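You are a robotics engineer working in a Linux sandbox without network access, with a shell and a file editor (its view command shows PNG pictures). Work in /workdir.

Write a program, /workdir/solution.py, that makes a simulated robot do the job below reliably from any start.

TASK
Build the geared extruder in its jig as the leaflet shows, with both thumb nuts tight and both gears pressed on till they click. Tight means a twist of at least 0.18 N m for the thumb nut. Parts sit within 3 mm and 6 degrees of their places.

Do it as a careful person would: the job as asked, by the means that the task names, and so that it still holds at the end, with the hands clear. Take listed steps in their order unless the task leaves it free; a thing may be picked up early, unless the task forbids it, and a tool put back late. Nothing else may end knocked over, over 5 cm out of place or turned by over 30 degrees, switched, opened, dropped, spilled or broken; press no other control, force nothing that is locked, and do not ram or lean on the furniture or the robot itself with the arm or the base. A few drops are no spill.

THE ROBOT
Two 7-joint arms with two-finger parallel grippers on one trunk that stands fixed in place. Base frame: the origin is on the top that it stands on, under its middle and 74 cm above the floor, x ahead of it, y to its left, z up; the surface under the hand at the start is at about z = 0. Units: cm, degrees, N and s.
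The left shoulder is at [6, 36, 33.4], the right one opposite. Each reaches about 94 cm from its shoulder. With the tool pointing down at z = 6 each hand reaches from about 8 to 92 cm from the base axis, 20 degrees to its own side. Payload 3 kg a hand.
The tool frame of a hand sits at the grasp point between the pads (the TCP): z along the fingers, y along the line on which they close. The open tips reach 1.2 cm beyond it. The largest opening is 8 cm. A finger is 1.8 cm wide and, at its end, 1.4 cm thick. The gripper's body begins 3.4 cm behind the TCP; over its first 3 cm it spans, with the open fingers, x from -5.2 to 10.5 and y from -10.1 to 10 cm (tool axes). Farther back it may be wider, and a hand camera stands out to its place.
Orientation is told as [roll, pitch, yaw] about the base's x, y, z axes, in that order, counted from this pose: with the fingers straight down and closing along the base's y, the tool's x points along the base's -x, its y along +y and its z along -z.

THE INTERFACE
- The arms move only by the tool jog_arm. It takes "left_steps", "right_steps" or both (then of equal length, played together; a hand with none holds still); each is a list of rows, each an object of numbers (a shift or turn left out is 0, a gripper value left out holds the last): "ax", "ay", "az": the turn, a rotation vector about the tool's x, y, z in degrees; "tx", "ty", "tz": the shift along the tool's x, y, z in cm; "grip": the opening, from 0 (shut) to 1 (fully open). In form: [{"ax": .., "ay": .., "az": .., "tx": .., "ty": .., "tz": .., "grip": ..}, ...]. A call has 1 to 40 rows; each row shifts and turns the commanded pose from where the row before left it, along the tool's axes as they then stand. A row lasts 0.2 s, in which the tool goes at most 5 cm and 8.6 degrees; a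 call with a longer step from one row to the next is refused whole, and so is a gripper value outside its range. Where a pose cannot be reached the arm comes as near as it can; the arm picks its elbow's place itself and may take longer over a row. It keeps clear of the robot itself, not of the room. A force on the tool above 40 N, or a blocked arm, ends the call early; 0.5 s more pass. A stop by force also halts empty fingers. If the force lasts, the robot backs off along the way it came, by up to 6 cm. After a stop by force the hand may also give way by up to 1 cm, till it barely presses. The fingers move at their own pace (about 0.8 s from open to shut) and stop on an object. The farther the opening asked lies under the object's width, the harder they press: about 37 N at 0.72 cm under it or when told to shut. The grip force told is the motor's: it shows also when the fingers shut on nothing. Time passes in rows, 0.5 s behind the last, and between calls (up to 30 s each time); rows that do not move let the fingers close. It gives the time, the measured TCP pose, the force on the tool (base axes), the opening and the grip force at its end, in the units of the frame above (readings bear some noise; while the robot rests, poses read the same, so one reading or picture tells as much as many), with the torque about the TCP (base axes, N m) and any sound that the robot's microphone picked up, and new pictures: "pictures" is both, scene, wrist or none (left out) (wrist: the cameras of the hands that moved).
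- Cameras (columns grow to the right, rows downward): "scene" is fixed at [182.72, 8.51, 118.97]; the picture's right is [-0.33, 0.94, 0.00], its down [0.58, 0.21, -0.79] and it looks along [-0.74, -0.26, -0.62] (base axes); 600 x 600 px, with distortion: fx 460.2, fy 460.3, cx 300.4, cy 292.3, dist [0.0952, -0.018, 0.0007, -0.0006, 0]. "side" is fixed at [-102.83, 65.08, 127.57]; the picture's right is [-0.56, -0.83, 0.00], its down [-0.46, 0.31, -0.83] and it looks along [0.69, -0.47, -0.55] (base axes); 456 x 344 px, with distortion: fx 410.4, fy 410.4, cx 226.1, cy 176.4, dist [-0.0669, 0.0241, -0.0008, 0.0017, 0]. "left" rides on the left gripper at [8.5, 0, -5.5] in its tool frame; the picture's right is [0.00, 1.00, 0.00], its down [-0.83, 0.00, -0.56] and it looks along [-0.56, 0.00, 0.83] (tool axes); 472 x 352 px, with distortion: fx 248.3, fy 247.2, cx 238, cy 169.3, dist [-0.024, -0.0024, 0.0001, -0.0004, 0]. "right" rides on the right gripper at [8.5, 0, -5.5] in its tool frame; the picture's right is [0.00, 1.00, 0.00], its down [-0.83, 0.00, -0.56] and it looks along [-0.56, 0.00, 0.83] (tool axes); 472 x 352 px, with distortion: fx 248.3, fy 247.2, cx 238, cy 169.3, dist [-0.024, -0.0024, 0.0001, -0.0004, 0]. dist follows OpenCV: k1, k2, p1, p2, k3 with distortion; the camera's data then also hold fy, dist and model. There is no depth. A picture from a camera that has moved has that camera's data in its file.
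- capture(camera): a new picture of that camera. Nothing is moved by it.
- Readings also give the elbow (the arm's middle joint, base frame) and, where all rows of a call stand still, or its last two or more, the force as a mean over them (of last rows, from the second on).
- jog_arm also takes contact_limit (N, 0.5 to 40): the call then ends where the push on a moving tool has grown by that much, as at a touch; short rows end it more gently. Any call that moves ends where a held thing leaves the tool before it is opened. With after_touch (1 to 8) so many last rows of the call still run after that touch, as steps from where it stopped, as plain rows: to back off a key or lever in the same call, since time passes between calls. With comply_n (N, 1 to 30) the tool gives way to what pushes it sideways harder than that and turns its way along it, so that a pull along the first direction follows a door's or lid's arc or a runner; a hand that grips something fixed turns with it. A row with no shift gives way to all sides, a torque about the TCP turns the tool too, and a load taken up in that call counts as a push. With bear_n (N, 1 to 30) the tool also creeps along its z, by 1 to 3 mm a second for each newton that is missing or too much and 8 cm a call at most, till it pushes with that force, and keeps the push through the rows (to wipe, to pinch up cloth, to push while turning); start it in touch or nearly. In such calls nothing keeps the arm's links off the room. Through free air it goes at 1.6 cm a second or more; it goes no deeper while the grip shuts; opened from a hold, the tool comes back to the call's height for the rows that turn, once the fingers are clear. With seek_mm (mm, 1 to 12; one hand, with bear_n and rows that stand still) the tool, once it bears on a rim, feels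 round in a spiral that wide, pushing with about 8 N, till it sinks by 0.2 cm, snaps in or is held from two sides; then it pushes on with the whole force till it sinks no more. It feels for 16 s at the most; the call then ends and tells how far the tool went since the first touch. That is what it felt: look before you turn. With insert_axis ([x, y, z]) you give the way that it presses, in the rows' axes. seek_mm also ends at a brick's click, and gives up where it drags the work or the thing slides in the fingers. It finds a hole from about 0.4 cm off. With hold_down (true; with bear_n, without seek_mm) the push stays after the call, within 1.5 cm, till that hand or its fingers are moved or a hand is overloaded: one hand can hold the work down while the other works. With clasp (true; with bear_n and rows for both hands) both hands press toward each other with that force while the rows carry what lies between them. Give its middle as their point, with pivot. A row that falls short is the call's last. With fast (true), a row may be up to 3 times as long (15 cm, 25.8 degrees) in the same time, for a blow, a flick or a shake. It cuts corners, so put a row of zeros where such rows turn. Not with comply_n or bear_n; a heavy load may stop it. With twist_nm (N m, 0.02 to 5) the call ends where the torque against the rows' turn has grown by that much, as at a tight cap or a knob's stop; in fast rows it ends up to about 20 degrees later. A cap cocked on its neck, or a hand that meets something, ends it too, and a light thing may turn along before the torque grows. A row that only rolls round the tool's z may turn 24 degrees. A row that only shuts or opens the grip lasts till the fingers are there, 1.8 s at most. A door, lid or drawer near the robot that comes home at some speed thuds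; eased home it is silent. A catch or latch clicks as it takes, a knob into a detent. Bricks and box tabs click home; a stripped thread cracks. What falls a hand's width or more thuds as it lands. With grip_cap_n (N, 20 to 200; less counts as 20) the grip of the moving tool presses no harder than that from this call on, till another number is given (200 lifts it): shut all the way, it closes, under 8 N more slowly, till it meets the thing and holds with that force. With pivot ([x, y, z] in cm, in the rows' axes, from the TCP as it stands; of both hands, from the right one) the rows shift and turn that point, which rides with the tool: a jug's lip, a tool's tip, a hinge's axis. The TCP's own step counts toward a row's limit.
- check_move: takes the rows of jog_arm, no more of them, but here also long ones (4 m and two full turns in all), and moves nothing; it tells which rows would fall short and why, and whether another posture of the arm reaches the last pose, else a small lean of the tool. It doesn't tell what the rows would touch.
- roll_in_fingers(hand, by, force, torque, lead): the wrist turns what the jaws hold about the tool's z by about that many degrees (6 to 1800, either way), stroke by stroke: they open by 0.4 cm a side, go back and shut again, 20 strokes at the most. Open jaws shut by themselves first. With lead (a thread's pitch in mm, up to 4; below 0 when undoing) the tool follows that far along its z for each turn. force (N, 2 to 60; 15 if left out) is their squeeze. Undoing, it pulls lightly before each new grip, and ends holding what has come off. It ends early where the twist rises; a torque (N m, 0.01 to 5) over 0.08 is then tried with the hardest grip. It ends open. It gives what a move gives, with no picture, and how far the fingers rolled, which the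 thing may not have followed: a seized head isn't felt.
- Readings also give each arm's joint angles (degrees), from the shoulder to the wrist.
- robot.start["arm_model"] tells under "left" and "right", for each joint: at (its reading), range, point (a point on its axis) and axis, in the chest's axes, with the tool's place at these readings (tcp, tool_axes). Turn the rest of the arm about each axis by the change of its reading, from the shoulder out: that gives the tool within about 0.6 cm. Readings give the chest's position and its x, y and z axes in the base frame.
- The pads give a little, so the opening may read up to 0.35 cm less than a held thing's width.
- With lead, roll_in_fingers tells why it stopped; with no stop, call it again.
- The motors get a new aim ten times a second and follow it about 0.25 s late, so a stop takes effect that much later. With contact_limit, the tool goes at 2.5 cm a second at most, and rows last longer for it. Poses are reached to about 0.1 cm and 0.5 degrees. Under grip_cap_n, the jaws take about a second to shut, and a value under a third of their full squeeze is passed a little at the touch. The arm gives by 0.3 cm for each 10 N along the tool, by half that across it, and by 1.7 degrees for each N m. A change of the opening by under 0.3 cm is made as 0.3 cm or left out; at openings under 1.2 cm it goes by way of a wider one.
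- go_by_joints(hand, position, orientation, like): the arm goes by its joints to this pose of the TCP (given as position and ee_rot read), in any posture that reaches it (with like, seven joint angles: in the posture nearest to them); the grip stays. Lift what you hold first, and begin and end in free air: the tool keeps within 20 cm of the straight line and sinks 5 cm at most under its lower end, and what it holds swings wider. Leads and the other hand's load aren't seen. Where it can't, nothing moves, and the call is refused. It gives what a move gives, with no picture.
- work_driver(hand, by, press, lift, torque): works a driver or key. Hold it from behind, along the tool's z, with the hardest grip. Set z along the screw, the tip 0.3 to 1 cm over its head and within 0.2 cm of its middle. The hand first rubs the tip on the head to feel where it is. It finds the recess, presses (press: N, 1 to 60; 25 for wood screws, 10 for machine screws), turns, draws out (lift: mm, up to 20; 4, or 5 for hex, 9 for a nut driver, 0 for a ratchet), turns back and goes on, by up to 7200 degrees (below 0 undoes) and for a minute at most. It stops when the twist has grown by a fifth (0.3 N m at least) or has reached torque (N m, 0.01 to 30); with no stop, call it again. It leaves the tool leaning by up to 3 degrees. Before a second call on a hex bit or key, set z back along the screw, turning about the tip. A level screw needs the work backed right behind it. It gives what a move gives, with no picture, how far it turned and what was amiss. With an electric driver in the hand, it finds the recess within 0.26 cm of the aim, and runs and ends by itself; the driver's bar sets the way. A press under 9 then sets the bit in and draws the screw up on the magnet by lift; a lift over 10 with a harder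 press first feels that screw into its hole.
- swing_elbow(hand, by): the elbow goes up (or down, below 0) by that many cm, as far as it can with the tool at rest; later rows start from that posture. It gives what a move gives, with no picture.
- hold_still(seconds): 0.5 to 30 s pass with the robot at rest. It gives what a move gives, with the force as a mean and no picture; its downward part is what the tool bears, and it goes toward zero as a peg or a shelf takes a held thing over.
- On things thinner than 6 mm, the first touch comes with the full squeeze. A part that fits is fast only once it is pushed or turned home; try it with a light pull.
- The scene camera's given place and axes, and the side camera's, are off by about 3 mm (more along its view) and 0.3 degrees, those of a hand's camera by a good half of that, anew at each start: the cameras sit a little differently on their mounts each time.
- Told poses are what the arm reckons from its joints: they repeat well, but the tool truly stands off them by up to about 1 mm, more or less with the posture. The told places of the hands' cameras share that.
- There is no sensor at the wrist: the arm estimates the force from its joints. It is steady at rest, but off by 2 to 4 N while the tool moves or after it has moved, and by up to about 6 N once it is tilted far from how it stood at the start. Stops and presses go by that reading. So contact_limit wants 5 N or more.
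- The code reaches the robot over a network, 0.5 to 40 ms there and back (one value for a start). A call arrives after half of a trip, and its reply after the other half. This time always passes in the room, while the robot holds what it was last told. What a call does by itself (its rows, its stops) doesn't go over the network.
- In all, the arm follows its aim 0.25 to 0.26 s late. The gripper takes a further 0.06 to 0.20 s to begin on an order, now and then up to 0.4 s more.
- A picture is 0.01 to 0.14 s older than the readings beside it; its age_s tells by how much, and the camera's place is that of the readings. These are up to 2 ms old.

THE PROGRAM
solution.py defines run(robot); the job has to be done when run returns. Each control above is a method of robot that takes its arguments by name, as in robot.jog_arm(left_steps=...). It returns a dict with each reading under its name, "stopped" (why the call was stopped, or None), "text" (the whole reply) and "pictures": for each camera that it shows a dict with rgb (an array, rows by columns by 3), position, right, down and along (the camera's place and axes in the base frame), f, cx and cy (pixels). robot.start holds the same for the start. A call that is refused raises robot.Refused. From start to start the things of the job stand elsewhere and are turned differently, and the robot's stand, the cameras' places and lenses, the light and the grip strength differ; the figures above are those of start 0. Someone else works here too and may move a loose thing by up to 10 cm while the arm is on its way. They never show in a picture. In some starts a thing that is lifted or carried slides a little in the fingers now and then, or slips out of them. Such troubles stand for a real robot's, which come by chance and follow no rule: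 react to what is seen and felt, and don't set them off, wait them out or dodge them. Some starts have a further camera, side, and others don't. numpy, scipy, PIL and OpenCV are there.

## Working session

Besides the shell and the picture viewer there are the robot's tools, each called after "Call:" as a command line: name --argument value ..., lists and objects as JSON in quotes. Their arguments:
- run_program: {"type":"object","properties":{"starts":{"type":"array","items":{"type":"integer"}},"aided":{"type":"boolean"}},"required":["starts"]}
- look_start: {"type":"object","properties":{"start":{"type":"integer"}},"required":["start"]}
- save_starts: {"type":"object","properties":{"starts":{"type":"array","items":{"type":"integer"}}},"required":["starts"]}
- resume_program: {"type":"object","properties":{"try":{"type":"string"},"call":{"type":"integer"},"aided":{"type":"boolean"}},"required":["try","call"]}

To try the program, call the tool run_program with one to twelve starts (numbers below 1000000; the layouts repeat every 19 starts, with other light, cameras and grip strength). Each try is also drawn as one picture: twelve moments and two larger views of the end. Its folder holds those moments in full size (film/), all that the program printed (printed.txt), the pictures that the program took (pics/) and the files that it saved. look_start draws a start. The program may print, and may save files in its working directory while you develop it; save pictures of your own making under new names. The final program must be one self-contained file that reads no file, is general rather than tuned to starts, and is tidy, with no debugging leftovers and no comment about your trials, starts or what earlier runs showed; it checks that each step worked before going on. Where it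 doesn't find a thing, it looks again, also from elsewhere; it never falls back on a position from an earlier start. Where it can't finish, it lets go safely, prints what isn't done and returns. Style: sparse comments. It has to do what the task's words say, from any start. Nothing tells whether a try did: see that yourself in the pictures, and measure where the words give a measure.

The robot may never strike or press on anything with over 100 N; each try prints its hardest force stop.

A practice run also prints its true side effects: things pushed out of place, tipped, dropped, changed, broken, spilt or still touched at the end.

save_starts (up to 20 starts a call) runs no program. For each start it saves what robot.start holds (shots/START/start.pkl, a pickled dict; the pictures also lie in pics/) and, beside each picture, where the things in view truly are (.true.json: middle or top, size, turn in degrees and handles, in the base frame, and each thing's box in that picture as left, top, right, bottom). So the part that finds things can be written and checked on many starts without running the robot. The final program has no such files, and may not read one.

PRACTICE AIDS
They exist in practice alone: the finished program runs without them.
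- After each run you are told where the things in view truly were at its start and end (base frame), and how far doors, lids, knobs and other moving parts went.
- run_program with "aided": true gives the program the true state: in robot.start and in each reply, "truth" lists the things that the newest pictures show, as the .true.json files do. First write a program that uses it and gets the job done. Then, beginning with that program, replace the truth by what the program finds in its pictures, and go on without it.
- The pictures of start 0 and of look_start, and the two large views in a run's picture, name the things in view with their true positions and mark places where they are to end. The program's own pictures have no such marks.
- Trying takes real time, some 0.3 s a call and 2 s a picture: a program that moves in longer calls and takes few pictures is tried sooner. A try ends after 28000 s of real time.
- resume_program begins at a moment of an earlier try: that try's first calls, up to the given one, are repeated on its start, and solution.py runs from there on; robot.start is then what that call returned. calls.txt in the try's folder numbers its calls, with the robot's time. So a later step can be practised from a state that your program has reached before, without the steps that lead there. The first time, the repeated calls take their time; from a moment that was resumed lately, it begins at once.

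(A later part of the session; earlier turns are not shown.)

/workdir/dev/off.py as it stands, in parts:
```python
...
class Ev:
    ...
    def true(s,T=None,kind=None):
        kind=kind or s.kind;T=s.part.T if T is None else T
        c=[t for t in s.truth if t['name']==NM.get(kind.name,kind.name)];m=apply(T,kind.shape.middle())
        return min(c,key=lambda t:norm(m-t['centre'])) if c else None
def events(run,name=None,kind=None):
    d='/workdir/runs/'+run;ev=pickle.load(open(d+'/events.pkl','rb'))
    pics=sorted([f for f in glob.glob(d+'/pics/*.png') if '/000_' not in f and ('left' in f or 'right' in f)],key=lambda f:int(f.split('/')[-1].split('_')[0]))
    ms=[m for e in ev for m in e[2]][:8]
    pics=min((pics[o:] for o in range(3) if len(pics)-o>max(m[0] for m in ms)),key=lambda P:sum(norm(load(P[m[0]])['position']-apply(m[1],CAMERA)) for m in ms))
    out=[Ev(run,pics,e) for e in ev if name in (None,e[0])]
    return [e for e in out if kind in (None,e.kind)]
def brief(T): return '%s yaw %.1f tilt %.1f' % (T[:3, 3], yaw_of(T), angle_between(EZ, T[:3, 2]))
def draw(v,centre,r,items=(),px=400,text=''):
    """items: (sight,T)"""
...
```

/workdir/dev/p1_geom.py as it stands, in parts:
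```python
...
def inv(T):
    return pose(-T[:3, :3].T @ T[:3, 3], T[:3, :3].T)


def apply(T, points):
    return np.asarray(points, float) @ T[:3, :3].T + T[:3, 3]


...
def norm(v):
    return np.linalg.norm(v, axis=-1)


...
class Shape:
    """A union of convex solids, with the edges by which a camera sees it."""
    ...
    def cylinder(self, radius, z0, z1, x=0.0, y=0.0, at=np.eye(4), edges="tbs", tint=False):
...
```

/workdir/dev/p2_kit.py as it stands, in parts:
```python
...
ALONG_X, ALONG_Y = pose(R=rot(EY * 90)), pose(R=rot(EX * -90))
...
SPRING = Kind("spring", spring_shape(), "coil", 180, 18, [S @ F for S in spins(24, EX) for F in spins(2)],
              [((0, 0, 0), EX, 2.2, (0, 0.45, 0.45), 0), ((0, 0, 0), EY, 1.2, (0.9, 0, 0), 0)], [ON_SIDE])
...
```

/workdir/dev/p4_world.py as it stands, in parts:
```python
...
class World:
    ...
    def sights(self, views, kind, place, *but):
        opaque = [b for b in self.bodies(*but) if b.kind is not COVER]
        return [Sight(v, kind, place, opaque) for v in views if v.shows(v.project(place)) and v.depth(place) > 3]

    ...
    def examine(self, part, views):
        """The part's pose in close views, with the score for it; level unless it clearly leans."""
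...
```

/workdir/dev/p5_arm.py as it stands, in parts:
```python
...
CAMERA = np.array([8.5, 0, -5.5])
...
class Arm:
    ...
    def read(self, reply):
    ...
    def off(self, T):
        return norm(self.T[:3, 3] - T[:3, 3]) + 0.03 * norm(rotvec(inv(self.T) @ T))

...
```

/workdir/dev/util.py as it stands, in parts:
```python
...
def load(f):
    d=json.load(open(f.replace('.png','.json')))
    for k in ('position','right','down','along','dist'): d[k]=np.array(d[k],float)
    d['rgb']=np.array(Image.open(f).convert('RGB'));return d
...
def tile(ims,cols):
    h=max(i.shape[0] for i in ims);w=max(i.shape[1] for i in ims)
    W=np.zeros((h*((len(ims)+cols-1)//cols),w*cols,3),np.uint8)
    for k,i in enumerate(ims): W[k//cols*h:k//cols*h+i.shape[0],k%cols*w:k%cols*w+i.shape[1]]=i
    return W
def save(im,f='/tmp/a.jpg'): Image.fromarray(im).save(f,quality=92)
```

View /tmp/a.jpg

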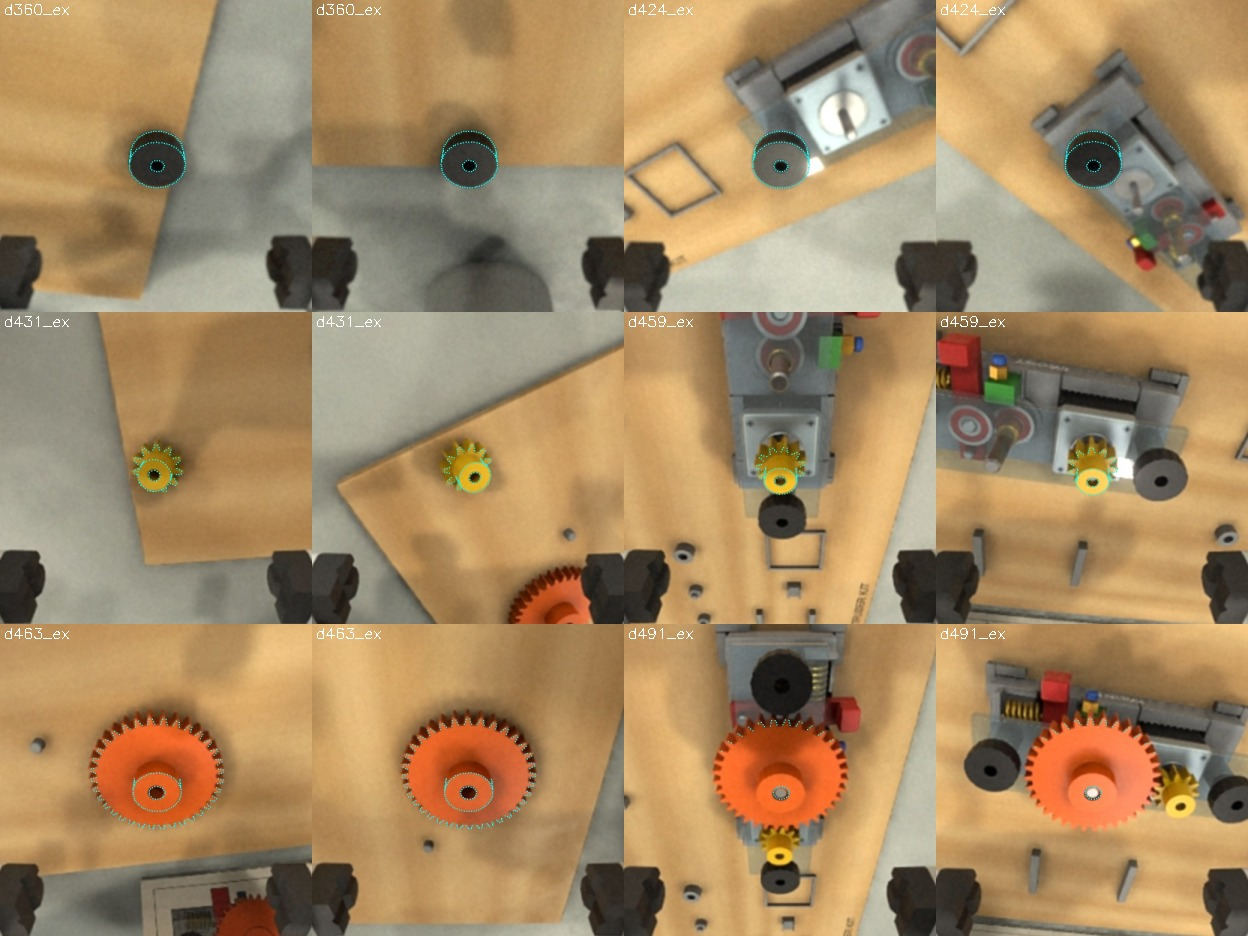

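```bash
cd /workdir && python3 - <<'E'
s=open('dev/off.py').read()
i=s.index("    ms=[m for e in ev");j=s.index("    out=[Ev(")
s=s[:i]+'''    import json
    P=np.array([json.load(open(f[:-3]+'json'))['position'] for f in pics]);ms={m[0]:m for e in ev for m in e[2]};found={};off=0
    for i in sorted(ms):
        while norm(P[i+off]-apply(ms[i][1],CAMERA))>.8: off+=1
        found[i]=pics[i+off]
    pics=found
'''+s[j:]
open('dev/off.py','w').write(s)
E
cat runs/023_start0/pics/416_right.json | head -c 600; echo; cat > /tmp/t.py <<'E'
exec(open('/workdir/dev/off.py').read())
for e in events('023_start0','examine'):
    sc,T=e.world.examine(e.part,e.views);print(e.call,e.kind.name,'%.2f'%sc,brief(T))
E
python3 /tmp/t.py
```

```text
{"position": [16.37, -6.73, 13.44], "right": [-0.9855, -0.1692, 0.0027], "down": [-0.1387, 0.8171, 0.5597], "along": [-0.0969, 0.5512, -0.8288], "f": 248.3, "cx": 238.0, "cy": 169.3, "fy": 247.2, "dist": [-0.024, -0.0024, 0.0001, -0.0004, 0], "model": "radial", "age_s": 0.099}
360 thumb nut 0.69 [14.85  1.48  0.82] yaw -35.8 tilt 0.0
424 thumb nut 0.62 [54.24  6.02  5.79] yaw -11.6 tilt 0.0
431 small gear 0.68 [ 15.57 -12.5    0.83] yaw 18.1 tilt 0.0
459 small gear 0.75 [50.99  5.82  5.99] yaw 5.7 tilt 0.0
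463 large gear 0.80 [ 29.63 -10.78   0.85] yaw -10.0 tilt 0.0
491 large gear 0.76 [46.39  5.95  5.99] yaw -4.0 tilt 0.0
```

```bash
cd /workdir; cat > /tmp/t.py <<'E'
exec(open('/workdir/dev/off.py').read())
import os
ims=[]
for run in sorted(os.listdir('/workdir/runs')):
    if not os.path.exists('/workdir/runs/'+run+'/events.pkl'): continue
    try: evs=events(run,'examine',SPRING)
    except Exception as x: print(run,x);continue
    for e in evs:
      for r,h in ((.6,1.1),(.55,1.0)):
        s=Shape(.1);s.cylinder(r,-h,h,at=ALONG_X,tint=True);SPRING.shape=e.part.shape=s
        sc,T=e.world.examine(e.part,e.views);print(run,e.call,r,h,'%.2f'%sc,brief(T),e.true(T) and e.true(T)['centre'], apply(inv(e.world.frame.T),T[:3,3]))
        for sg in e.world.sights(e.views,SPRING,T[:3,3],e.part): ims.append(draw(sg.view,T[:3,3],45,[(sg,T)],300,'%s %s'%(r,h)))
save(tile(ims,4))
E
python3 /tmp/t.py
```

```text
013_start0 247 0.6 1.1 0.63 [77.76  6.72  1.37] yaw 82.3 tilt 0.0 [77.7, 6.7, 1.4] [30.11  0.55  0.57]
013_start0 247 0.55 1.0 0.67 [77.82  6.87  1.43] yaw 81.9 tilt 30.0 [77.7, 6.7, 1.4] [30.16  0.71  0.64]
013_start0 268 0.6 1.1 0.59 [48.89 -2.13  1.29] yaw 0.9 tilt 16.6 [48.8, -2.1, 1.4] [ 1.22 -8.24  0.49]
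013_start0 268 0.55 1.0 0.57 [48.88 -2.18  1.27] yaw -0.7 tilt 15.0 [48.8, -2.1, 1.4] [ 1.21 -8.29  0.47]
013_start0 292 0.6 1.1 0.56 [42.    8.    3.23] yaw 0.3 tilt 0.0 [42.0, 8.1, 3.6] [-5.78  1.98  2.43]
013_start0 292 0.55 1.0 0.53 [42.05  8.02  3.41] yaw -179.6 tilt 0.0 [42.0, 8.1, 3.6] [-5.74  2.01  2.62]
```

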